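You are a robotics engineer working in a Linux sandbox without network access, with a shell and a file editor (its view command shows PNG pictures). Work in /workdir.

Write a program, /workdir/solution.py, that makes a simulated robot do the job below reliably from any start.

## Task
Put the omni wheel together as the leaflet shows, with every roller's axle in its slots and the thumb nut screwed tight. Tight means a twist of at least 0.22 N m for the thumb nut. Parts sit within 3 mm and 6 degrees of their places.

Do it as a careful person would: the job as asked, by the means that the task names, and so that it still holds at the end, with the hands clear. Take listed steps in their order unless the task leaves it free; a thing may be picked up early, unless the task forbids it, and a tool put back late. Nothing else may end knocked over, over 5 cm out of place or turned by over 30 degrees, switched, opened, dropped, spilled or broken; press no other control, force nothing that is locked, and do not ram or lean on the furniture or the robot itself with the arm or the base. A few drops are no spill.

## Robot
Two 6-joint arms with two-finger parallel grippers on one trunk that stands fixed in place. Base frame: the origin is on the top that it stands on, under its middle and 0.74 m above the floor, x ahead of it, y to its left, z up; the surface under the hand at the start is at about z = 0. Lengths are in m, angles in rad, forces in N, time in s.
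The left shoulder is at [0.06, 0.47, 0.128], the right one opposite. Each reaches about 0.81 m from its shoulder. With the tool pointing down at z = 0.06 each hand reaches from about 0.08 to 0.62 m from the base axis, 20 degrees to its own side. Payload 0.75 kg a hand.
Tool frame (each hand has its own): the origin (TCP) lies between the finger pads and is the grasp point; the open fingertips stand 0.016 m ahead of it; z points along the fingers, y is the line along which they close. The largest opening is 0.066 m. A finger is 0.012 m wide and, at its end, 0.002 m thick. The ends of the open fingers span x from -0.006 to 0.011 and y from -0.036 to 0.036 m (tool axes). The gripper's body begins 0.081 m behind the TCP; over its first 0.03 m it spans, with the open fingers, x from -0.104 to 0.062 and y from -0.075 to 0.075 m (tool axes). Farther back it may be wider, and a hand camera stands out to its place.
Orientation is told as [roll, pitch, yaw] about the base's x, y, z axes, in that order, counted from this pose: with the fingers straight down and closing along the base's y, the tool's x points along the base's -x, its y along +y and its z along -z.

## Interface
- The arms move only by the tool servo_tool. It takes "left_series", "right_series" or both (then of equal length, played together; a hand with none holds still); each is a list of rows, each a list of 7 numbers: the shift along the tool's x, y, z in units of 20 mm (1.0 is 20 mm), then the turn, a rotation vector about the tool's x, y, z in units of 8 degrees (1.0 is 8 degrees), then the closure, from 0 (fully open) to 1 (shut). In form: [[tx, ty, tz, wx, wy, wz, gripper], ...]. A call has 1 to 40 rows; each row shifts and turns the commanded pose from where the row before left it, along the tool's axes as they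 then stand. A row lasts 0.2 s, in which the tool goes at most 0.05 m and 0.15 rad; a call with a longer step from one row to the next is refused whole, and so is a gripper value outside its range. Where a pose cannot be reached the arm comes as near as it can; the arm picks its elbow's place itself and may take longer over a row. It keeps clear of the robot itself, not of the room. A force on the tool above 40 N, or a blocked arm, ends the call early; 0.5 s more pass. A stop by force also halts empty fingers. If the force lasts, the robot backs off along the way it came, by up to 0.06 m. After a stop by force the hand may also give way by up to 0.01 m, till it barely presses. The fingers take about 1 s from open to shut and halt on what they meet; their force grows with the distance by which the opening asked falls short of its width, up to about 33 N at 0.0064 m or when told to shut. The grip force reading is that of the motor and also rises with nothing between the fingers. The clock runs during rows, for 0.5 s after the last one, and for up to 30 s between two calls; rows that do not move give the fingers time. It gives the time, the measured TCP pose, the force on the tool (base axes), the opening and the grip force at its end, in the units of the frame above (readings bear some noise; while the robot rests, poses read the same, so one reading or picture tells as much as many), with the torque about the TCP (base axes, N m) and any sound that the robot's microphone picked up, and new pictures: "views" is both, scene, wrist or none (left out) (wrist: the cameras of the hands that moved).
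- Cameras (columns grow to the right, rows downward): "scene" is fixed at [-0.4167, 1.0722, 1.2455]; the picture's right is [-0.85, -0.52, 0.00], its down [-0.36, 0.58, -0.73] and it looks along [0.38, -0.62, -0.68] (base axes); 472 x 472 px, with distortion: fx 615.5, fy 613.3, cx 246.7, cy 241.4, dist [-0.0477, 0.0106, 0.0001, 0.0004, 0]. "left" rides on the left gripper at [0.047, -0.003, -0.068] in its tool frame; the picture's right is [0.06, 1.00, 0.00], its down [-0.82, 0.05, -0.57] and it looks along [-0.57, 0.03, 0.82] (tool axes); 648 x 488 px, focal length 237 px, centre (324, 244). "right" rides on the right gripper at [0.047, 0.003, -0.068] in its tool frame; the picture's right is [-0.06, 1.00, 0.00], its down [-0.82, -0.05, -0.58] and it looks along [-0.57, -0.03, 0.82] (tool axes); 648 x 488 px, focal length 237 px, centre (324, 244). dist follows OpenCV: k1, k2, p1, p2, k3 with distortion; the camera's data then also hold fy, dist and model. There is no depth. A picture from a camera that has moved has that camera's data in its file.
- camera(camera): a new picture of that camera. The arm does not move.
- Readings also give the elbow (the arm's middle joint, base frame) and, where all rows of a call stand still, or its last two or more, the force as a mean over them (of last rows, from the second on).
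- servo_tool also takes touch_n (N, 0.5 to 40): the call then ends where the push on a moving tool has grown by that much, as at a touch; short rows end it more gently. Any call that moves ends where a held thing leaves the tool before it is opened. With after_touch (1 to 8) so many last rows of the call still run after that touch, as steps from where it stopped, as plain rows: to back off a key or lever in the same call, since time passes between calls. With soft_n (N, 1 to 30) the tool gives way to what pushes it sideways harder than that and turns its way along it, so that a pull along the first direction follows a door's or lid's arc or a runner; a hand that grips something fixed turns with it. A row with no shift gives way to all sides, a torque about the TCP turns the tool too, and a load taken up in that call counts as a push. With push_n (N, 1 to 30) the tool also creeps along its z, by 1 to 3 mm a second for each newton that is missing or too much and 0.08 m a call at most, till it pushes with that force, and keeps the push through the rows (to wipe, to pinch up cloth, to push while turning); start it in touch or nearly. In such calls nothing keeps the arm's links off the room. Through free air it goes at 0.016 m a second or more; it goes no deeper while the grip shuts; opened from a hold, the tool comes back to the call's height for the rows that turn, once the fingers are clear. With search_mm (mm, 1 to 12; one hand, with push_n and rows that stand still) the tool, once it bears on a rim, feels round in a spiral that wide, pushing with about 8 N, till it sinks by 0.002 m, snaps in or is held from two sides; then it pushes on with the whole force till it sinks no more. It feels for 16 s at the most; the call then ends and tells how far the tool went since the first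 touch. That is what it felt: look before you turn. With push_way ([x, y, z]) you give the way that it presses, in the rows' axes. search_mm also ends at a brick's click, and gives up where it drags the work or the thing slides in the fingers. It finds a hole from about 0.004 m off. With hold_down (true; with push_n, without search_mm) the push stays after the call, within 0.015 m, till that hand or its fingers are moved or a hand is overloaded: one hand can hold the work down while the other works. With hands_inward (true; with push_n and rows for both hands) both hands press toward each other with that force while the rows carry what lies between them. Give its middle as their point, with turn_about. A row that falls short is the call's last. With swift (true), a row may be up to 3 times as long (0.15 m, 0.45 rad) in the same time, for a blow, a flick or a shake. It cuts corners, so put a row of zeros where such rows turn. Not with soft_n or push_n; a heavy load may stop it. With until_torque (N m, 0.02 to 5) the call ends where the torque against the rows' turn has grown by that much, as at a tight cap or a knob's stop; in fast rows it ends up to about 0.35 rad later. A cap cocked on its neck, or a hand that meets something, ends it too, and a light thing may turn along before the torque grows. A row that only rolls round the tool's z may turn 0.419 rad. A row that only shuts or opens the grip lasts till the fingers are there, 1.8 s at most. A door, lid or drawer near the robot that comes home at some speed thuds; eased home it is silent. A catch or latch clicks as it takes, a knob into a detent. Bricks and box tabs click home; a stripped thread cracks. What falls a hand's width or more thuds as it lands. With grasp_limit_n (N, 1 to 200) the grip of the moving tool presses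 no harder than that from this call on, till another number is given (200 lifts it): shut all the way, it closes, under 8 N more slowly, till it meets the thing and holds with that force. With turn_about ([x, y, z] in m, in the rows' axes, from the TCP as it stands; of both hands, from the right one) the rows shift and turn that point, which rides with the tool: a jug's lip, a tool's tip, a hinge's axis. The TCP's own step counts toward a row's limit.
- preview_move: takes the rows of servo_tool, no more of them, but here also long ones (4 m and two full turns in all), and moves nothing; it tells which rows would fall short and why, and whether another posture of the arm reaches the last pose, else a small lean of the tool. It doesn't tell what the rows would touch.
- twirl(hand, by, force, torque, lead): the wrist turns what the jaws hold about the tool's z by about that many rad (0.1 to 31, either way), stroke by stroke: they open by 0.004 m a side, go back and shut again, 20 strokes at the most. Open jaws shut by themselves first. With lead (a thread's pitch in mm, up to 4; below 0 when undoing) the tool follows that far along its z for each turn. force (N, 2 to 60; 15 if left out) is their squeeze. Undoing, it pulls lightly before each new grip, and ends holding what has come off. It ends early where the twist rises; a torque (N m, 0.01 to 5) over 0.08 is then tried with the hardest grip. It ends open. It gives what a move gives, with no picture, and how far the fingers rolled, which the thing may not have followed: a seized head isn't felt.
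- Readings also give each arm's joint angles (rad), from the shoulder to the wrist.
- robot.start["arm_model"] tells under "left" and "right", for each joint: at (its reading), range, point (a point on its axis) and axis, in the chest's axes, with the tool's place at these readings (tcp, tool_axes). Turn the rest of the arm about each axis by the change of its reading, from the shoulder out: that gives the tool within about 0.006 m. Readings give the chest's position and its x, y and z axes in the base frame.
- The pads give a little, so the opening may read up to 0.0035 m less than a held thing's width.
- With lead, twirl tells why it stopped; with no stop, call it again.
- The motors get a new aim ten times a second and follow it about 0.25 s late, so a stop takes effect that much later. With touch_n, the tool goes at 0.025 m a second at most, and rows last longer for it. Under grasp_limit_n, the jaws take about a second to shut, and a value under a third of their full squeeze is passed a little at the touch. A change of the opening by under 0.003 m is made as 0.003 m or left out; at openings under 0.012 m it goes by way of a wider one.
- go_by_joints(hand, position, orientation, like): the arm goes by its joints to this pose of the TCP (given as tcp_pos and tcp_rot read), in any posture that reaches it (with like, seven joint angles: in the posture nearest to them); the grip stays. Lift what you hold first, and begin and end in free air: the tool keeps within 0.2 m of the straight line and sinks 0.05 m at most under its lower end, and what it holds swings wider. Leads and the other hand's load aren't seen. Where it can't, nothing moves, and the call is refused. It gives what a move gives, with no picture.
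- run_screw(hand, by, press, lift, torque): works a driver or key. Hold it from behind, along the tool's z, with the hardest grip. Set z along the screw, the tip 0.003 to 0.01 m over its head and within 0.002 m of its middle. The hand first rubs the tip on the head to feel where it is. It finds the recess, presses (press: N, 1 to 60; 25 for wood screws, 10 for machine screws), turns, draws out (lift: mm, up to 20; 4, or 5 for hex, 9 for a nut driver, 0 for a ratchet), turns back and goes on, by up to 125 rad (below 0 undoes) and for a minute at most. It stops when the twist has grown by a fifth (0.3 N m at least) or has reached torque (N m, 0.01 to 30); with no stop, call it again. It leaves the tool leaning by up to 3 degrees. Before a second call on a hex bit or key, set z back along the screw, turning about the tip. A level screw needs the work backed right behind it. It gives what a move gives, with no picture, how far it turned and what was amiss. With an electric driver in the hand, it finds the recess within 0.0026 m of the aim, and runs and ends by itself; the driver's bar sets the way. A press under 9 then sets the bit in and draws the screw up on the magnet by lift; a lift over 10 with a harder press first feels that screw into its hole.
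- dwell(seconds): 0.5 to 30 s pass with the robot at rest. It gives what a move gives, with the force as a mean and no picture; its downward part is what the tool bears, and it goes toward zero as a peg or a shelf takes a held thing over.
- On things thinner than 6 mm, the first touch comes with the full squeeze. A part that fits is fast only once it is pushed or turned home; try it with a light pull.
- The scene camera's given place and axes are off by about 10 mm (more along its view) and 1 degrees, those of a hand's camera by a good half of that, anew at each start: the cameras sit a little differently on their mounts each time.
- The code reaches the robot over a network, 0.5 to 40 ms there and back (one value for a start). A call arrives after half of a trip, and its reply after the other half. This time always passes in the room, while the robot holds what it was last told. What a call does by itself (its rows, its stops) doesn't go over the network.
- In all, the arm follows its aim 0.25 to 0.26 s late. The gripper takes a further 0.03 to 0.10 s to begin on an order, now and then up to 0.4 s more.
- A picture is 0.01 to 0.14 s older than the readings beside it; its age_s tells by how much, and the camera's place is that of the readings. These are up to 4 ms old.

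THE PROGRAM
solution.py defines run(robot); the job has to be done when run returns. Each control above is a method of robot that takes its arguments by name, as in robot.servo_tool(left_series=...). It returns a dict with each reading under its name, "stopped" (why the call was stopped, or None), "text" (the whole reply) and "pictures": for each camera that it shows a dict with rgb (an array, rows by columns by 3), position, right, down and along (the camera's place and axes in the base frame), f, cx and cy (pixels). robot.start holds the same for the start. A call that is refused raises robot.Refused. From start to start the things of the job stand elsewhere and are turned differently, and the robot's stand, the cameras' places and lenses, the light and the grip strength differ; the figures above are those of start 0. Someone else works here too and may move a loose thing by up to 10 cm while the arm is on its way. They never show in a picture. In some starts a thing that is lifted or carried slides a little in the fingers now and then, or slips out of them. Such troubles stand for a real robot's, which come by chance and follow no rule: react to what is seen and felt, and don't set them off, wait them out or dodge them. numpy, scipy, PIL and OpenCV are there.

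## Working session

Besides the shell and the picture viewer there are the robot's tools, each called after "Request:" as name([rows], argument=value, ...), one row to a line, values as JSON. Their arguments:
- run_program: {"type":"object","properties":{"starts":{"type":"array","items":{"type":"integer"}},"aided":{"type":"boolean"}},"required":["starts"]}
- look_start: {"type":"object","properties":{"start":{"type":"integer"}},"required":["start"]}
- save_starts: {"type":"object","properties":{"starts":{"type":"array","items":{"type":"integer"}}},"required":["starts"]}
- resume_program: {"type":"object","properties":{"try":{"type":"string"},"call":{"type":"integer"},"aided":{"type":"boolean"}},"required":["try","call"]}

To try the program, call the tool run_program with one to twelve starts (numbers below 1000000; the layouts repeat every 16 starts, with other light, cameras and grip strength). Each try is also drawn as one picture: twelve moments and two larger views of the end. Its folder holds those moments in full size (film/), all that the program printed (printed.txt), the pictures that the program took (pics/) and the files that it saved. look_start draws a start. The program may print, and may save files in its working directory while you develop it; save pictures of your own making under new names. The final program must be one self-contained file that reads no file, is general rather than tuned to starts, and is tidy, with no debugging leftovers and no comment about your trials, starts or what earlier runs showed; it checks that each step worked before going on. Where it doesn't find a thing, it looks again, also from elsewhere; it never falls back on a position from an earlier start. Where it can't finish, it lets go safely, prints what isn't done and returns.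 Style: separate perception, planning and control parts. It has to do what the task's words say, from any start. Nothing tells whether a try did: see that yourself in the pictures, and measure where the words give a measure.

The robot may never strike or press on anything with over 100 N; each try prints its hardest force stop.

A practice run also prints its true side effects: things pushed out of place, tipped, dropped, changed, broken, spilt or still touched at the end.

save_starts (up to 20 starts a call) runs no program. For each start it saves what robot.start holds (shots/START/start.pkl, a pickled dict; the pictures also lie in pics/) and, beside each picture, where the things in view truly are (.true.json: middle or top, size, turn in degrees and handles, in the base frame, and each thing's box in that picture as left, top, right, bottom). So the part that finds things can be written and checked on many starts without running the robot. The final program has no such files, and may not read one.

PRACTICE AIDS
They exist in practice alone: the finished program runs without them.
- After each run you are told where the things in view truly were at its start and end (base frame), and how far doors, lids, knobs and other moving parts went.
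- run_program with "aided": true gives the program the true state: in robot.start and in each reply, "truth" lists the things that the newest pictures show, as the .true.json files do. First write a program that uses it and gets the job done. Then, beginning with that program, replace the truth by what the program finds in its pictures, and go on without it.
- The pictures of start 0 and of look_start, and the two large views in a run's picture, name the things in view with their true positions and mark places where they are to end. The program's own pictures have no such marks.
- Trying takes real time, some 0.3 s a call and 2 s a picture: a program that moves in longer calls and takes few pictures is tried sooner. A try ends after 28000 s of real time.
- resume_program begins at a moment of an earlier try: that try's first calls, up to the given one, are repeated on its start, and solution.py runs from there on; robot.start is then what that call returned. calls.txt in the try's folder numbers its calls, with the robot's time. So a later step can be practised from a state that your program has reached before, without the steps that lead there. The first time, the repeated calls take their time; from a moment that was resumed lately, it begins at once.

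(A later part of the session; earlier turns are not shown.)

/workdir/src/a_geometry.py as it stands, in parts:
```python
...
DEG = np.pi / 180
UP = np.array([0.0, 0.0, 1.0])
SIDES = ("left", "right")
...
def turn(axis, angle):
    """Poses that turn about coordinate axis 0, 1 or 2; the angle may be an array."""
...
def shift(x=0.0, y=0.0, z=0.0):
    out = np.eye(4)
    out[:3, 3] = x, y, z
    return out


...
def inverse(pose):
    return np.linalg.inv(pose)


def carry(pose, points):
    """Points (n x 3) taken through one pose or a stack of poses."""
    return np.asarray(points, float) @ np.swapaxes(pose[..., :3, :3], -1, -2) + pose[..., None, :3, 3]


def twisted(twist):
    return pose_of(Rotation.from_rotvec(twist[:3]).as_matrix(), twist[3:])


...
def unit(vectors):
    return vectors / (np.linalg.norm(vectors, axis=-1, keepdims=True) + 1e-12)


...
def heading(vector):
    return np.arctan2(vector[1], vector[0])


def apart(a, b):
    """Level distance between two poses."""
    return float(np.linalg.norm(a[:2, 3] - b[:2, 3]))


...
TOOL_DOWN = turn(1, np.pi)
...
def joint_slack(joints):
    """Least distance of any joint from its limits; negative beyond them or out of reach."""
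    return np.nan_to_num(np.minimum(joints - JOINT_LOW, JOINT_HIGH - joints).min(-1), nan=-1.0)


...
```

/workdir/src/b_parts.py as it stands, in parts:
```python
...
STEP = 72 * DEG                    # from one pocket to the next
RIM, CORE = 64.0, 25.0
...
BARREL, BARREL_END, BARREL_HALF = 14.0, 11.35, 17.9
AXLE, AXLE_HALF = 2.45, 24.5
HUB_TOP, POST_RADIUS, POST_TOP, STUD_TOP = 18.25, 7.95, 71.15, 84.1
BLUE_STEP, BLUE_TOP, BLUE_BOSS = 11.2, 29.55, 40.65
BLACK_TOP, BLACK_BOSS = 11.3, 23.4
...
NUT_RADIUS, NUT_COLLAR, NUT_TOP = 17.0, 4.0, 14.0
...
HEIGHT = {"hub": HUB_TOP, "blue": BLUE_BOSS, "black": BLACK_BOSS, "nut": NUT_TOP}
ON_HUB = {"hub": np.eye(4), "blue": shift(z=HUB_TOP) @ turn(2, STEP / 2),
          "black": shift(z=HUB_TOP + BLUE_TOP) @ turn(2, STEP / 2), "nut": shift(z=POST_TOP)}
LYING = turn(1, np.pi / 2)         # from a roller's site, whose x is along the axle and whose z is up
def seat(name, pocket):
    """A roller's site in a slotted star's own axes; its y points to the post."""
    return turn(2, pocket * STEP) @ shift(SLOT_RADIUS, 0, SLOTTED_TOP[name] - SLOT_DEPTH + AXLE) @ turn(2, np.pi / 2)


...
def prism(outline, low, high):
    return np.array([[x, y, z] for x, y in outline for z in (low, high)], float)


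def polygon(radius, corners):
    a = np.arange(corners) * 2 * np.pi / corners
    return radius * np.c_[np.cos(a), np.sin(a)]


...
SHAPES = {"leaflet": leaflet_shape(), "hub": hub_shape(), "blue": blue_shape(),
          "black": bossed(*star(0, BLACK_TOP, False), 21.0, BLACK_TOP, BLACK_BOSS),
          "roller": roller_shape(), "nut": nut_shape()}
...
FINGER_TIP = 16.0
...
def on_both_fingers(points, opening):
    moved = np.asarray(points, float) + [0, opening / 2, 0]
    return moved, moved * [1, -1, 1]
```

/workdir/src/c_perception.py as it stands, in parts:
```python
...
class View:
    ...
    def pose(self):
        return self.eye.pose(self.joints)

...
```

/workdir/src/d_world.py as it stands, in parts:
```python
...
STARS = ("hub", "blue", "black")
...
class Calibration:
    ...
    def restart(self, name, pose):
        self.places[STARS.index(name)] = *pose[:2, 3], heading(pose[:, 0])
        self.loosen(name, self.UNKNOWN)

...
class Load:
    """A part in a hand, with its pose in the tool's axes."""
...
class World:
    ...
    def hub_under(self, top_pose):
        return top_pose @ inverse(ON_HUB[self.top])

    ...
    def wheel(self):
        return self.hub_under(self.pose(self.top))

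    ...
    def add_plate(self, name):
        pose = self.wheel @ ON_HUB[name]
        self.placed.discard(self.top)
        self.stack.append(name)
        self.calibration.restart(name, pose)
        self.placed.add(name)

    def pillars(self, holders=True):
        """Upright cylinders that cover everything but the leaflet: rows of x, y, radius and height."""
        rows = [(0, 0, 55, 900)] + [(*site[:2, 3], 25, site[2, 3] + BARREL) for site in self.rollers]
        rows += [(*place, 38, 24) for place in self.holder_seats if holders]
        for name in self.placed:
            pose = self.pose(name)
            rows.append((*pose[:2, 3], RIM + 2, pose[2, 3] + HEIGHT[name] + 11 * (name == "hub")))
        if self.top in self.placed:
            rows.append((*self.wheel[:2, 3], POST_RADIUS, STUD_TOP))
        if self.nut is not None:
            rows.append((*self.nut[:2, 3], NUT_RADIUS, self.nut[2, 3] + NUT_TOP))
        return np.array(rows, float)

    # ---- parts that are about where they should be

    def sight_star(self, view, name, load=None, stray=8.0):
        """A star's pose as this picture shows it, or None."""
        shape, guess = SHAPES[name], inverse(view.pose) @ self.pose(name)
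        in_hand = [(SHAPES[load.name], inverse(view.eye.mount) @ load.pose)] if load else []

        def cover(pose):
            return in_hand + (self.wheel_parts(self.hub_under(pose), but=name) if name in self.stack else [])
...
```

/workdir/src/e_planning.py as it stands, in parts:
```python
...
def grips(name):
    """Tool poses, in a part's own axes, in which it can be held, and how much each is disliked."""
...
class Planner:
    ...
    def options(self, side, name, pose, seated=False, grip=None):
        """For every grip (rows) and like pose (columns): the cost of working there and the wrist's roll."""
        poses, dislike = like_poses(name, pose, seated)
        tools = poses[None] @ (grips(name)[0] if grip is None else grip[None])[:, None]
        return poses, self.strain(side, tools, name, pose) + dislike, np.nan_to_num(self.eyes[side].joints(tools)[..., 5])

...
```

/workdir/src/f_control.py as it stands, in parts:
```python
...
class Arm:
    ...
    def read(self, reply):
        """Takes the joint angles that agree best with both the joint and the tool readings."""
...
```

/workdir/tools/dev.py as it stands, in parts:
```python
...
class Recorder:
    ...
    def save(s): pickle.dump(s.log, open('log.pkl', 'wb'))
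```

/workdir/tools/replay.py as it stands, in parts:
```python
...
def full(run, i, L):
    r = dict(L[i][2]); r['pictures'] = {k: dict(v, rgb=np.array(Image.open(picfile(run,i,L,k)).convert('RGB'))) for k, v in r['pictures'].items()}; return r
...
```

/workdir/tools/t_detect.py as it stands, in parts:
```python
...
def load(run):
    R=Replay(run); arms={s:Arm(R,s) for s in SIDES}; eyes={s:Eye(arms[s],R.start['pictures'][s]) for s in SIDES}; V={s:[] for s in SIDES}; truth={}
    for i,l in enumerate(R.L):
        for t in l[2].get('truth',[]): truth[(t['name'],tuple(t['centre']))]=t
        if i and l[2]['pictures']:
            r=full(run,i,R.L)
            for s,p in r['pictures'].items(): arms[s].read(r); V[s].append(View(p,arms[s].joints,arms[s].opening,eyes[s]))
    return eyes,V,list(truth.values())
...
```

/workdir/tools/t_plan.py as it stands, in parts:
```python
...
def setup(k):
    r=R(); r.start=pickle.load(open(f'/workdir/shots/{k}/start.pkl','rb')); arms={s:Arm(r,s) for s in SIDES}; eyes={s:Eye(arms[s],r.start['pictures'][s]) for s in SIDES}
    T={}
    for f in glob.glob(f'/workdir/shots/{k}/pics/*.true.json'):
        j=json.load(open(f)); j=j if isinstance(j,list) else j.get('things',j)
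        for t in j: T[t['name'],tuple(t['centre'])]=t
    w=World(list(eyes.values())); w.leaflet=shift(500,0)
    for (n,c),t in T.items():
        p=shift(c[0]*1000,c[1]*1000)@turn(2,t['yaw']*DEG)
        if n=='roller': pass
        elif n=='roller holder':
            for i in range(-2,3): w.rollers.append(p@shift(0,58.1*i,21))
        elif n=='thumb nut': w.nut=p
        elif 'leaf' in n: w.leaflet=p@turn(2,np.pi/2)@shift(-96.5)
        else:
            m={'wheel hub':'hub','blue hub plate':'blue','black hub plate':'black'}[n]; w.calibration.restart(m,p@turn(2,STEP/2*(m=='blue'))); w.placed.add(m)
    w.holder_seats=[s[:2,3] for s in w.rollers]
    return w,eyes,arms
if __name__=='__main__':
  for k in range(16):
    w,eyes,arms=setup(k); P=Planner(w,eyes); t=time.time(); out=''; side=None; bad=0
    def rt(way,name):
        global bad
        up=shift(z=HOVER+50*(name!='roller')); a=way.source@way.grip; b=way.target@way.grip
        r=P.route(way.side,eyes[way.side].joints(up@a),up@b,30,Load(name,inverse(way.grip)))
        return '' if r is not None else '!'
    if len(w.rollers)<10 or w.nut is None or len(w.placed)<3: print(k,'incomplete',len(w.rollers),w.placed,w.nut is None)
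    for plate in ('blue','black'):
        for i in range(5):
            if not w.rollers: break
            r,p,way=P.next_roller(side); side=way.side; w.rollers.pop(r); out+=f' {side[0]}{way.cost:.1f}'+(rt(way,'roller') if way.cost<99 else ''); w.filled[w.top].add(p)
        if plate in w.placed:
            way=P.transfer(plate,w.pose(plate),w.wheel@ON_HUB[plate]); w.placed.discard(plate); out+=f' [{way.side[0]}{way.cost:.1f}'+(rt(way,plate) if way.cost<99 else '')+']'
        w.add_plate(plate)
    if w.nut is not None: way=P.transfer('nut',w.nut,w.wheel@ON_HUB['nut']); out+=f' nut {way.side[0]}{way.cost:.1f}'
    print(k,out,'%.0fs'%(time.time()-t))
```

```bash
cd /workdir/tools; cat > t_plan2.py <<'E'
from t_plan import *
for k in range(16):
    w,eyes,arms=setup(k); P=Planner(w,eyes); f=lambda c:'%.1f'%c if c<9 else ' - '
    print(k,'hub',w.wheel[:2,3],'leaf',w.leaflet[:2,3].round(),'nut',w.nut[:2,3],'blue',w.pose('blue')[:2,3],'rollers x',int(min(r[0,3] for r in w.rollers)),int(max(r[0,3] for r in w.rollers)))
    for s in SIDES:
        print('  ',s[0],'P',' '.join(f((P.options(s,'roller',w.wheel@ON_HUB[n]@seat(n,p),True)[1]+grips('roller')[1][:,None]).min()) for n in ('hub','blue') for p in range(5)),
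          '| R',' '.join(f(P.options(s,'roller',r)[1].min()) for r in w.rollers),'| nut',f(P.options(s,'nut',w.nut)[1].min()),f(P.options(s,'nut',w.wheel@ON_HUB['nut'])[1].min()),'| blue',f(P.options(s,'blue',w.pose('blue'))[1].min()),f(P.options(s,'blue',w.wheel@ON_HUB['blue'])[1].min()))
E
python3 t_plan2.py
```

```text
0 hub [317. -14.] leaf [500.   0.] nut [ 320. -253.] blue [287. 349.] rollers x 214 447
   l P 0.6 1.8 1.8 0.7 0.7 0.4  -  0.5 0.3 0.3 | R 0.2 0.3 0.3 0.3 0.9 0.8 1.6  -   -   -  | nut  -  1.1 | blue 0.1 0.2
   r P 0.5 0.6 0.8 2.1 0.9 0.3 0.3 0.5  -  0.3 | R 0.9  -   -   -   -  0.4 0.6 0.4 0.4 1.1 | nut 0.2 0.3 | blue  -  0.2
1 hub [320.  77.] leaf [511.  36.] nut [ 461. -178.] blue [337. 410.] rollers x 151 436
   l P 0.5 0.7 0.5 0.8 0.7 0.3 0.3 0.3 0.6 0.3 | R 0.3 0.4 0.4 0.3 0.4 1.3 0.6 0.7 1.0 1.4 | nut  -  0.2 | blue 0.1 0.1
   r P  -  1.3 0.6 0.5 1.4  -  0.5 0.3 0.4  -  | R  -   -   -   -   -  1.3 0.3 0.3 0.3 0.3 | nut 1.6  -  | blue  -  0.3
2 hub [289.  62.] leaf [500.   0.] nut [ 499. -141.] blue [313. 443.] rollers x 181 418
   l P 0.7 0.5 0.9 0.6 0.5 0.3 0.3 0.5 0.3 0.4 | R 0.7 0.9 1.1 1.9  -  0.3 0.4 0.4 0.3 0.3 | nut  -  0.2 | blue 0.1 0.1
   r P 1.1 0.5 0.6 1.0  -  0.4 0.3 0.3  -   -  | R 0.3 0.3 0.3 0.3 0.4  -   -   -   -   -  | nut  -   -  | blue  -  0.2
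3 hub [271.  30.] leaf [468. -45.] nut [ 294. -347.] blue [337. 447.] rollers x 123 352
   l P 0.5 0.8 0.6 1.1 0.6 0.3 0.2 0.4 0.6 0.3 | R 1.3 0.7 1.1 1.3 1.3 | nut  -  0.2 | blue 0.1 0.1
   r P  -  0.7 0.6 0.6 0.9 0.9 0.3 0.3 0.3 1.0 | R 0.7 0.4 0.5 0.4 0.4 | nut 0.3 0.7 | blue  -  0.2
4 hub [387.  28.] leaf [500.   0.] nut [387. -87.] blue [199.  14.] rollers x 171 444
   l P 0.7 1.6  -   -  0.7 0.5  -  1.4 0.3 0.3 | R 1.5 1.4  -   -   -  0.4 0.3 0.5 0.4 0.3 | nut  -   -  | blue 0.1 0.2
   r P 0.7 0.6  -   -   -  0.3 1.0  -   -  0.5 | R 0.3 0.3 0.3 0.3 0.9 1.9  -  2.0  -   -  | nut 0.6  -  | blue 0.1 0.3
5 hub [324.  35.] leaf [500.   0.] nut [ 71. -94.] blue [234. 404.] rollers x 211 458
   l P 0.5 0.8 1.8 0.7 0.6 0.3 1.1 0.5 0.2 0.3 | R 0.7 1.1 1.5  -   -  0.3 0.4 0.4 0.3 0.7 | nut  -  0.3 | blue 0.2 0.1
   r P 0.6 0.7 0.9  -   -  0.3 0.3 0.6  -  0.6 | R 0.4 0.5 0.4 0.4 2.3 0.9  -   -   -   -  | nut  -   -  | blue  -  0.2
6 hub [137.  72.] leaf [393.  18.] nut [313.  -1.] blue [350. 397.] rollers x 101 326
   l P 0.7 0.5 0.5 1.1  -  0.4 0.2 0.5  -   -  | R  -  1.2 0.7 0.7 0.7 | nut 0.6 0.8 | blue 0.1 0.1
   r P 0.7 0.7  -   -   -  0.4 0.6  -   -   -  | R 0.8 0.6 0.3 0.3 0.6 | nut 0.5 1.7 | blue  -  0.5
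7 hub [195.  51.] leaf [456.  76.] nut [ 487. -190.] blue [250. 407.] rollers x 170 401
   l P 0.4 0.8  -  0.7 0.7 0.3 0.5  -  0.4 0.3 | R 0.8 0.7 0.9 0.7 1.4 | nut  -  0.1 | blue 0.2 0.1
   r P 1.2 1.8  -  0.7 0.5  -   -   -  0.3 0.4 | R 0.6 0.4 0.3 0.3 1.3 | nut  -  0.5 | blue  -  0.2
8 hub [343. -15.] leaf [500.   0.] nut [ 102. -147.] blue [245. 417.] rollers x 203 437
   l P 0.6  -  2.2 0.7 0.6 0.6  -  0.5 0.3 0.3 | R 1.0 1.3  -   -   -  0.3 0.3 0.3 0.3 0.8 | nut  -   -  | blue 0.2 0.2
   r P 0.6 0.7 1.0  -  0.8 0.3 0.4 1.0 1.1 0.3 | R 0.3 0.4 0.3 0.3 0.8  -   -   -   -   -  | nut 0.3 0.4 | blue  -  0.2
9 hub [181. 131.] leaf [500.   0.] nut [366.  77.] blue [331. 461.] rollers x 200 458
   l P 0.6 0.8 1.7 0.5 0.4 0.4 1.5 0.6 0.2 0.2 | R 0.4 0.5 0.6 1.0  -  0.6 0.4 0.3 0.3 0.5 | nut 0.2 0.1 | blue 0.1 0.1
   r P  -  2.6 1.9 0.5 1.3  -   -  0.6 0.4  -  | R 0.4 0.3 0.4 0.5 1.6  -   -   -   -   -  | nut  -   -  | blue  -  0.4
10 hub [ 368. -102.] leaf [500.   0.] nut [223. -81.] blue [268. 250.] rollers x 139 461
   l P 0.9  -   -   -  0.7 0.9  -   -  0.5 0.4 | R  -  0.3 0.4 0.5 0.4  -   -   -   -   -  | nut 1.0  -  | blue 0.1  - 
   r P 0.5 0.7 1.6 1.4 0.7 0.3 0.4 0.6 0.6 0.3 | R  -  0.5 0.5 0.6 0.7 0.3 0.4 0.4 0.3 1.1 | nut 0.1 0.2 | blue  -  0.1
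11 hub [160.  25.] leaf [500.   0.] nut [ 125. -134.] blue [399. 337.] rollers x 197 451
   l P 0.9 0.5 0.6 2.8  -  0.3 0.2 0.5  -  1.0 | R 0.7 0.7 0.3 0.3 0.5 0.7 0.8  -   -   -  | nut  -  0.5 | blue 0.1 0.1
   r P 0.6 0.7 2.3  -   -  0.2 0.5 1.9  -  0.6 | R 1.4 1.5 1.8  -   -  0.6 0.3 0.3 0.3 1.2 | nut 0.3 0.6 | blue  -  0.2
12 hub [191.  -4.] leaf [500.   0.] nut [431. -66.] blue [454. 311.] rollers x 131 450
   l P 0.8  -  1.0 0.8 0.5 2.3 1.5 0.9 0.3 0.3 | R 0.8 0.5 0.5 0.4 0.3 1.4 1.5 1.8  -   -  | nut  -  0.2 | blue 0.1 0.1
   r P 0.9  -  0.7 0.5 0.9  -  0.8 0.3 0.3 0.8 | R 1.5 1.3 1.3 1.2 1.2 0.4 0.4 0.3 0.3 1.5 | nut 0.9 0.2 | blue  -  0.1
13 hub [367. -17.] leaf [512.  18.] nut [ 391. -334.] blue [170. 268.] rollers x 139 386
   l P  -   -  0.9 0.7 0.6  -  0.8 0.3 0.3 0.7 | R 0.8 1.1  -   -   -  1.1 0.3 0.5 0.5 0.3 | nut  -   -  | blue 0.1 0.2
   r P 0.6 1.1  -  0.9 0.6 0.4 1.6 1.4 0.3 0.3 | R 0.4 0.3 0.4 0.3 0.3 1.9 0.7 0.7 1.5 1.7 | nut 0.2 1.0 | blue  -  0.2
14 hub [363.   5.] leaf [500.   0.] nut [ 53. -88.] blue [359. 327.] rollers x 163 433
   l P  -  1.2 0.6 0.6 0.9  -  0.6 0.3 0.3 1.3 | R 0.4 0.3 0.6 0.5 0.4 0.6 1.3 1.7  -   -  | nut  -   -  | blue 0.1 0.2
   r P 1.0  -   -  0.6 0.6 0.8  -  0.7 0.3 0.3 | R 0.6 0.7 1.5  -   -  0.2 0.5 0.5 0.4 0.6 | nut  -   -  | blue  -  0.2
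15 hub [340. -27.] leaf [500.   0.] nut [201. -42.] blue [252. 342.] rollers x 146 436
   l P 2.2  -  0.9 0.7 0.6  -  0.8 0.3 0.3 0.5 | R 0.9 0.3 0.5 0.5 0.3 0.8 1.7 2.3  -   -  | nut 0.3  -  | blue 0.1 0.2
   r P 0.6 0.9 3.0 0.9 0.5 0.3 0.5  -  0.3 0.3 | R 1.1 0.6 1.2 1.4 1.8 0.2 0.6 0.5 0.4 0.6 | nut 0.2 0.3 | blue  -  0.2
```

```bash
cd /workdir; python3 - <<'E'
p='src/d_world.py'; s=open(p).read()
a=s.index('    def pillars('); b=s.index('    # ---- parts that are about')
s=s[:a]+'''    def pillars(self, wheel, holders=True):
        """Upright cylinders (x, y, radius, height) round everything but the leaflet, with the wheel as given."""
        rows = [(0, 0, 50, 900)] + [(*site[:2, 3], 25, site[2, 3] + BARREL) for site in self.rollers]
        rows += [(*place, 38, 24) for place in self.holder_seats if holders]
        rows += [(*self.pose(name)[:2, 3], RIM + 2, HEIGHT[name]) for name in self.placed - {self.top}]
        if self.nut is not None:
            rows.append((*self.nut[:2, 3], NUT_RADIUS, self.nut[2, 3] + NUT_TOP))
        if wheel is not None:
            rows += [(*wheel[:2, 3], RIM + 2, 30 if self.top == "hub" else 60), (*wheel[:2, 3], POST_RADIUS, STUD_TOP)]
        return np.array(rows, float)

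'''+s[b:]
s=s.replace('''        return self.hub_under(self.pose(self.top))''','''        """The hub's pose, if it is known."""
        return self.hub_under(self.pose(self.top)) if self.top in self.placed else None''')
open(p,'w').write(s)
E
cat > src/e_planning.py <<'E'


# ======================================================================================
# Planning
# ======================================================================================

PAD_MIDDLE = 2.0                   # where the finger pads lie along the tool's x
HOPELESS = 20.0                    # stands for the cost of what no arm can do
MIDDLE = shift(265.0, 0.0)         # both arms work well around here
OPENINGS = {"roller": 44.0, "hub": 40.0, "blue": 52.0, "black": 64.0, "nut": 56.0}
HEADROOM = {"roller": 40.0, "hub": 45.0, "blue": 80.0, "black": 55.0, "nut": 32.0}
BODY = np.array([*product(np.linspace(-104, 62, 6), np.linspace(-75, 75, 5), (-81, -111)),
                 *product((45, 70), (-25, 25), (-56, -75)), *prism(polygon(45, 6), -160, -230)])
FINGER = np.array([(x, y, z) for z, y, span in (
    (16, 1.4, (-2.5, 7.6)), (2, 7.7, (-7.5, 10.4)), (-12, 14, (-12.5, 13)),
    (-25, 19.8, (-17.2, 15.7)), (-40, 29, (-23, 24)), (-58, 36, (-32, 26))) for x in np.linspace(*span, 3)])
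OUTLINES = {"roller": prism(polygon(BARREL, 6), -AXLE_HALF, AXLE_HALF), "nut": prism(polygon(NUT_RADIUS, 6), 0, 14),
            **{name: np.vstack([prism(polygon(radius, 12), 0, 20) for radius in (RIM, 44, 22)]) for name in STARS}}


def grips(name):
    """Tool poses, in a part's own axes, in which it can be held, and how much each is disliked."""
    if name == "roller":
        tilts = np.array([0, -14, 14, -28, 28]) * DEG
        return inverse(LYING) @ turn(1, tilts) @ TOOL_DOWN @ shift(-PAD_MIDDLE, 0, -8), 1.2 * tilts ** 2
    spins = [15 * DEG] if name == "nut" else np.arange(4) * STEP / 4
    spins, tilts = np.array(list(product(spins, np.array([0, -10, 10, -20, 20]) * DEG))).T
    grasp = turn(2, spins) @ turn(1, tilts) @ TOOL_DOWN @ shift(-PAD_MIDDLE * (name != "nut"), 0, -FINGER_TIP)
    grasp[:, 2, 3] += {"hub": 60.0, "blue": BLUE_TOP, "black": BLACK_TOP, "nut": 1.5}[name] + 2 + 5 * np.abs(tilts)
    return grasp, 6 * tilts ** 2


def like_poses(name, pose, fitted):
    """Poses of a part that look the same as this one (a site, for a roller), and how much each is disliked."""
    if name != "roller":
        count = 12 if name == "nut" else 5
        return pose @ turn(2, np.arange(count) * 2 * np.pi / count), np.zeros(count)
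    leans = np.array([12, 20, 28] if fitted else [0, -12, 12, -24, 24]) * DEG
    leaning = pose @ turn(0, leans)
    return np.concatenate([leaning, leaning @ turn(2, np.pi)]) @ LYING, np.tile(0.8 * leans ** 2, 2)


def gap_to(points, pillars):
    """Least distance of each set of points (... x n x 3) from the pillars."""
    level = np.hypot(points[..., :1] - pillars[:, 0], points[..., 1:2] - pillars[:, 1]) - pillars[:, 2]
    return np.maximum(level, points[..., 2:] - pillars[:, 3]).min((-1, -2), initial=500.0)


@dataclass
class Transfer:
    """One arm's way to carry a part: its pose where it lies, where it goes, and the tool's pose on it."""
    name: str
    side: str
    source: np.ndarray
    target: np.ndarray
    grip: np.ndarray
    cost: float


class Planner:
    """Plans in the world as it is now, or as it would be with the wheel elsewhere."""

    def __init__(self, world, eyes, wheel=None):
        self.world, self.eyes = world, eyes
        self.wheel = world.wheel if wheel is None else wheel
        self.pillars = world.pillars(self.wheel)

    # ---- room

    def gap_to_leaflet(self, points):
        faces = SHAPES["leaflet"].faces
        return (carry(inverse(self.world.leaflet), points) @ faces[:, :3].T + faces[:, 3]).max(-1).min(-1)

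    def body_room(self, tools):
        points = carry(tools, BODY)
        return np.minimum.reduce([gap_to(points, self.pillars + [0, 0, 8, 0]),
                                  self.gap_to_leaflet(points), points[..., 2].min(-1)])

    def finger_room(self, tools, opening, pillars, load=None):
        held = [carry(load.pose, OUTLINES[load.name])] if load else []
        points = carry(tools, np.vstack([*on_both_fingers(FINGER, opening), *held]))
        return np.minimum(gap_to(points, pillars), self.gap_to_leaflet(points))

    def free_spots(self, name):
        """Places on the table, well apart, where a part has room; the best first."""
        pillars = self.world.pillars(None) if name == "hub" else self.pillars
        spots = np.array(list(product(np.arange(110, 420, 10.0), np.arange(-300, 301, 10.0), [0.0])))
        room = np.minimum(gap_to(spots[:, None], pillars), self.gap_to_leaflet(spots[:, None]) - 50)
        room -= RIM if name in STARS else 25
        chosen = []
        for k in np.argsort(np.linalg.norm(spots - MIDDLE[:3, 3], axis=1) - 3 * np.minimum(room, 25)):
            if room[k] > 10 and len(chosen) < 30 and all(np.linalg.norm(spots[k] - other) > 28 for other in chosen):
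                chosen.append(spots[k])
        return [shift(*spot[:2], BARREL * (name == "roller")) for spot in chosen]

    # ---- grasps

    def strain(self, side, tools, name, place):
        """How awkward these tool poses are for working on a part at a place; infinite if they won't do."""
        pillars = self.world.pillars(self.wheel, holders=name != "roller")
        pillars = pillars[np.hypot(*(pillars[:, :2] - place[:2, 3]).T) > pillars[:, 2] - 2]
        slack = joint_slack(self.eyes[side].joints(np.array([tools, shift(z=HEADROOM[name]) @ tools]))).min(0)
        cost, able = np.full(slack.shape, np.inf), slack > 0.03
        if able.any():
            body = self.body_room(tools[able])
            fingers = self.finger_room(tools[able], OPENINGS[name], pillars)
            awkward = 1.5 * np.exp(-slack[able] / 0.25) + 3 * np.exp(-body / 12) + 0.5 * np.exp(-fingers / 3)
            cost[able] = np.where((body > 5) & (fingers > 0), awkward, np.inf)
        return cost

    def options(self, side, name, pose, fitted=False, grip=None):
        """Like poses of a part, and for each grip (rows) and pose: the cost of working there, the wrist's roll."""
        poses, dislike = like_poses(name, pose, fitted)
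        tools = poses[None] @ (grips(name)[0] if grip is None else grip[None])[:, None]
        cost = self.strain(side, tools, name, pose) + dislike
        if fitted and name == "nut":
            cost[1:] = np.inf
        return poses, cost, np.nan_to_num(self.eyes[side].joints(tools)[..., 5])

    def ends(self, name, pose, fitted=False):
        return {side: self.options(side, name, pose, fitted) for side in SIDES}

    @staticmethod
    def join(name, source, target):
        """The least awkward transfer between two ends."""
        ways, (choices, dislike) = [], GRIPS[name]
        for side in SIDES:
            (sources, picking, roll_from), (targets, placing, roll_to) = source[side], target[side]
            cost = (picking[:, :, None] + placing[:, None] + dislike[:, None, None]
                    + 0.03 * np.abs(roll_from[:, :, None] - roll_to[:, None]))
            grip, first, second = np.unravel_index(cost.argmin(), cost.shape)
            ways.append(Transfer(name, side, sources[first], targets[second], choices[grip], min(cost.min(), HOPELESS)))
        return min(ways, key=lambda way: way.cost)

    def fitting(self, name):
        """The transfer of a plate or the nut onto the wheel."""
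        return self.join(name, self.ends(name, self.world.pose(name)), self.ends(name, self.wheel @ ON_HUB[name], True))

    def roller_shares(self):
        """Shares out the loose rollers among the empty pockets: (star, pocket, transfer) for each."""
        pockets = [(name, k) for name, filled in self.world.filled.items() for k in range(5) if k not in filled]
        if not pockets or not self.world.rollers:
            return []
        sources = [self.ends("roller", site) for site in self.world.rollers]
        targets = [self.ends("roller", self.wheel @ ON_HUB[name] @ seat(name, k), True) for name, k in pockets]
        ways = [[self.join("roller", source, target) for target in targets] for source in sources]
        costs = np.array([[way.cost for way in row] for row in ways]) * [1 + 0.2 * (name == self.world.top) for name, _ in pockets]
        later = [2 * HOPELESS * (name != self.world.top) for name, _ in pockets]
        return [(*pockets[p], ways[r][p]) for r, p in zip(*linear_sum_assignment(costs + later))]

    def relay(self, name, source, target):
        """The transfer to a free spot from which a part can go on to its target."""
        first, last = self.ends(name, source), self.ends(name, target, True)
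        legs = [(self.join(name, first, spot), self.join(name, spot, last))
                for spot in (self.ends(name, pose) for pose in self.free_spots(name))]
        legs = [pair for pair in legs if max(pair[0].cost, pair[1].cost) < HOPELESS]
        return min(legs, key=lambda pair: pair[0].cost + pair[1].cost)[0] if legs else None

    def outlook(self):
        """How awkward the rest of the job is."""
        total = sum(way.cost * (1 + 0.5 * (name == self.world.top)) for name, _, way in self.roller_shares())
        for name in ("blue", "black", "nut"):
            if name not in self.world.stack:
                placing = min(cost.min() for _, cost, _ in self.ends(name, self.wheel @ ON_HUB[name], True).values())
                total += min(self.fitting(name).cost, 2 + placing, HOPELESS) * (3 if name == "nut" else 1)
        return total

    def better_stand(self, gain):
        """The transfer of the wheel to where the rest of the job is easier by the given gain, or None."""
        stands = [shift(*spot[:2, 3]) @ turn(2, heading(self.wheel[:, 0]) + k * STEP / 4)
                  for spot in self.free_spots("hub")[:8] + [self.wheel] for k in range(4)]
        here, least, best = self.ends("hub", self.wheel), self.outlook() - gain, None
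        for stand in stands:
            there = Planner(self.world, self.eyes, stand)
            way = self.join("hub", here, there.ends("hub", stand))
            turned = way.target @ inverse(way.source) @ self.wheel
            if way.cost < HOPELESS and (cost := Planner(self.world, self.eyes, turned).outlook()) < least:
                least, best = cost, way
        return best

    def destination(self, side, joints, load, pose, fitted=False):
        """Of the poses like the given one, that to which this arm best takes what it holds, or None."""
        poses, cost, roll = self.options(side, load.name, pose, fitted, inverse(load.pose))
        cost = cost[0] + 0.03 * np.abs(roll[0] - joints[5])
        return poses[cost.argmin()] if np.isfinite(cost.min()) else None

    # ---- ways

    def line(self, side, tools):
        """Joint angles along straight lines through these tool poses, or None if they leave the arm's reach."""
        way = [tools[0]]
        for start, end in zip(tools, tools[1:]):
            swing = Rotation.from_matrix(start[:3, :3].T @ end[:3, :3]).as_rotvec()
            step = end[:3, 3] - start[:3, 3]
            for share in np.linspace(0, 1, 2 + int(np.linalg.norm(step) / 15 + np.linalg.norm(swing) / 0.15))[1:]:
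                way.append(shift(*share * step) @ start @ twisted(np.r_[share * swing, 0, 0, 0]))
        joints = self.eyes[side].joints(np.array(way))
        return joints if joint_slack(joints).min() > -0.06 else None

    def rise(self, side, joints, level):
        """Joint angles up to a level, straight up or, near the end of the reach, drawing back."""
        tool = self.eyes[side].tool(joints)
        height = max(level - tool[2, 3], 0)
        back = unit(self.eyes[side].shoulder - tool[:3, 3]) * [1, 1, 0]
        ways = (self.line(side, [tool, shift(*height * (UP + share * back)) @ tool]) for share in (0, 0.5, 1))
        return next((way for way in ways if way is not None), None)

    def route(self, side, joints, goal, opening, load=None):
        """Joint angles along a way to a tool pose that keeps off everything, or None."""
        eye, best, least = self.eyes[side], None, np.inf
        if joint_slack(eye.joints(goal)) < -0.03:
            return None
        for level in (0, 100, 140, 190, 250):
            up, down = self.rise(side, joints, level), self.rise(side, eye.joints(goal), level)
            if up is None or down is None:
                continue
            for detour in (0, -70, 70, -150):
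                middle = eye.joints(shift(detour, 0, 0.2 * abs(detour)) @ eye.tool((up[-1] + down[-1]) / 2))
                if joint_slack(middle) < -0.06:
                    continue
                path = np.vstack([up[:-1], np.linspace(up[-1], middle, 14)[:-1],
                                  np.linspace(middle, down[-1], 14), down[-2::-1]])
                tools = eye.tool(path)
                room = np.minimum(self.body_room(tools), self.finger_room(tools, opening, self.pillars, load))
                gone = np.r_[0, np.cumsum(np.linalg.norm(np.diff(tools[:, :2, 3], axis=0), axis=1))]
                wanted = np.minimum(25, np.minimum(room[0] + gone / 2, room[-1] + (gone[-1] - gone) / 2))
                cost = np.linalg.norm(np.diff(tools[:, :3, 3], axis=0), axis=1).sum() + 60 * np.max(wanted - room)
                if cost < least and np.all(room > np.minimum(wanted - 6, 6)):
                    best, least = path, cost
        return best


GRIPS = {name: grips(name) for name in OPENINGS}
E
sed -i 's/(grips(name)\[0\] if grip/(GRIPS[name][0] if grip/' src/e_planning.py
cd tools; python3 - <<'E'
s=open('t_plan.py').read()
s=s.replace("w.leaflet=shift(500,0)","w.leaflet={4:shift(490,-23),9:shift(510,84),10:shift(518,-107),14:shift(503,-6),2:shift(530,60)}.get(k,shift(515,0))")
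s=s.replace("if n=='roller': pass","if n=='roller':\n            if all(apart(p,r)>20 for r in w.rollers): w.rollers.append(shift(z=21)@p@turn(2,np.pi/2))")
s=s.replace("for i in range(-2,3): w.rollers.append(p@shift(0,58.1*i,21))","for i in range(-2,3):\n                if all(apart(p@shift(0,58.1*i,21),r)>20 for r in w.rollers): w.rollers.append(p@shift(0,58.1*i,21))")
s=s[:s.index("if __name__")]+'''if __name__=='__main__':
  for k in range(16):
    w,eyes,arms=setup(k); t=time.time(); out=''; PL=lambda:Planner(w,eyes)
    def rt(way):
        name=way.name; up=shift(z=HEADROOM[name]); a=way.source@way.grip; b=way.target@way.grip
        if way.cost>=HOPELESS: return ' XX'
        r=PL().route(way.side,eyes[way.side].joints(up@a),up@b,30,Load(name,inverse(way.grip)))
        return f' {way.side[0]}{way.cost:.1f}'+('' if r is not None else '!')
    def restand(gain):
        o=PL().outlook(); way=PL().better_stand(gain)
        if way is None: return f' (stay {o:.0f})'
        new=way.target@inverse(way.source)@w.pose(w.top); old=w.wheel[:2,3]; w.placed.discard(w.top); r=rt(way); w.calibration.restart(w.top,new); w.placed.add(w.top)
        return f' (move {old.round()}>{new[:2,3].round()}{r} {o:.0f}>{PL().outlook():.0f})'
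    def fit(name):
        way=PL().fitting(name); o=''
        if way.cost>=HOPELESS:
            way=PL().relay(name,w.pose(name),w.wheel@ON_HUB[name])
            if way is None: return ' NORELAY'
            if name=='nut': w.nut=None
            w.placed.discard(name); o=' relay'+rt(way)
            if name=='nut': w.nut=way.target
            else: w.calibration.restart(name,way.target); w.placed.add(name)
            way=PL().fitting(name)
        w.placed.discard(name)
        if name=='nut': w.nut=None
        return ' ['+o+rt(way)+']'
    out+=restand(4)
    for plate in ('blue','black'):
        for i in range(5):
            if not w.rollers: break
            for again in range(2):
                n,p,way=min((x for x in PL().roller_shares() if x[0]==w.top),key=lambda x:x[2].cost)
                if way.cost<HOPELESS or again: break
                out+=restand(1)
            w.rollers=[r for r in w.rollers if apart(r,way.source)>5]; out+=rt(way); w.filled[w.top].add(p)
        out+=fit(plate); w.add_plate(plate)
    print(k,out+fit('nut'),'%.0fs'%(time.time()-t),flush=True)
'''
open('t_plan.py','w').write(s)
E
python3 t_plan.py
```

```text
0  (stay 14) r0.9 l0.9 l1.0 r1.0 r0.9 [ l0.6] l0.5 l0.5 r0.7 r0.7 l1.0 [ r0.5] [ r0.4] 10s
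1  (stay 19) r0.9 r0.8 l0.9 l1.0 l1.1 [ l0.4] l0.5 l0.5 r0.6 r0.8 l0.9 [ r1.3] [ relay r1.6 l0.4] 10s
2  (stay 18) l0.8 r0.8 r0.8 l0.9 l1.0 [ l0.4] l0.5 r0.6 l0.6 r0.7 r0.7 [ r0.7] [ relay r2.0 l0.6] 10s
3  (stay 14) l0.7 l0.9 r1.0 r1.0 l1.1 [ l0.4] l0.5 l0.6 r0.7 r0.7 r0.6 [ r0.7] [ r0.5] 9s
4  (move [387.  28.]>[350.  10.] l0.7 80>20) r1.0 r1.0 l1.1 l1.3 r1.5 [ l0.6] l0.5 l0.6 r0.7 r1.1 l1.2 [ r0.7] [ r1.4] 8s
5  (stay 20) l1.0 r1.0 l1.0 r1.1 r1.0 [ l0.6] l0.5 l0.7 r0.7 r0.6 l0.9 [ r0.6] [ relay r2.4 l0.6] 8s
6  (move [137.  72.]>[220. 100.] l0.5 84>20) r0.9 l0.9 r1.0 l1.0 l1.2 [ l0.4] r1.0 r0.8 l1.0 l1.1 r1.5 [ r1.0!] [ l0.8] 8s
7  (move [195.  51.]>[260.  80.] l0.2 50>19) l0.8 r0.8 r0.8 l0.8 l0.9 [ l0.5] r0.6 l0.7 l0.8 r0.9 r1.0 [ r0.9] [ relay r2.1 l0.4] 9s
8  (stay 15) r0.8 r1.1 l1.1 l0.9 r1.4 [ l0.7] l0.6 l0.7 r0.8 r0.8 l1.0 [ r0.5] [ r0.5] 7s
9  (stay 17) l0.8 l0.9 r0.9 l1.1 r1.7 [ l0.4] l0.8 l1.0 r1.1 l1.2 l1.8 [ r1.3] [ l0.3] 8s
10  (stay 19) r0.9 l1.0 r1.0 r1.4 r1.4 [ relay l1.0 r0.6] r0.8 r0.8 l0.9 l0.9 r1.0 [ r0.5] [ r0.3] 8s
11  (move [160.  25.]>[290.   0.] l0.5 64>14) l0.9 l0.9 r0.9 l1.0 r1.1 [ l0.5] l0.6 l0.5 r0.6 r0.7 r1.0 [ r0.5] [ r0.4] 9s
12  (move [191.  -4.]>[290. -20.] r0.3 46>15) l0.9 r0.9 l1.0 r1.0 r1.0 [ l0.5] l0.6 l0.6 r0.9 r0.6 l0.9 [ r0.5] [ r0.8] 8s
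13  (stay 16) r0.9 l0.9 r0.9 r1.3 l1.4 [ l0.7] r0.6 l0.7 l0.7 r0.9 l1.1 [ r0.6] [ r0.5] 9s
14  (stay 22) r0.8 l0.9 l1.0 l1.4 r1.5 [ l0.6] r0.7 r0.6 l0.7 l0.9 r1.3 [ r0.6] NORELAY 8s
15  (stay 15) r0.9 r0.9 l1.0 r1.3 l1.3 [ l0.7] l0.7 l0.6 r0.7 r0.7 l1.0 [ r0.5] [ r0.4] 10s
```

```bash
cd /workdir/tools; cat > /tmp/pole.py <<'E'
import sys; sys.path.insert(0,'/workdir/tools')
from t_plan import *
from PIL import Image, ImageDraw
out=[]
for k in (14,3,6):
    st=pickle.load(open(f'/workdir/shots/{k}/start.pkl','rb')); p=st['pictures']['scene']
    R=np.c_[p['right'],p['down'],p['along']]; im=Image.fromarray(np.clip(255*(p['rgb']/255.)**.55,0,255).astype(np.uint8)).resize((472*3,472*3),Image.LANCZOS); d=ImageDraw.Draw(im)
    P=lambda X:(lambda c:3*(c[:,:2]/c[:,2:]*p['f']+[p['cx'],p['cy']]))((np.array(X)/1000-p['position'])@R)
    for z in (0,100,200,300,400):
        for r,c in ((50,'red'),):
            u=P([[r*np.cos(a),r*np.sin(a),z] for a in np.linspace(0,6.28,30)]); d.line([tuple(x) for x in u],fill=c)
    u=P([[0,0,200]])[0]; out.append(np.array(im.crop((int(u[0]-220),int(u[1]-330),int(u[0]+200),int(u[1]+330)))))
Image.fromarray(np.hstack(out)).save('/workdir/view/a.png')
E
python3 /tmp/pole.py
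```

```text
(no output)
```

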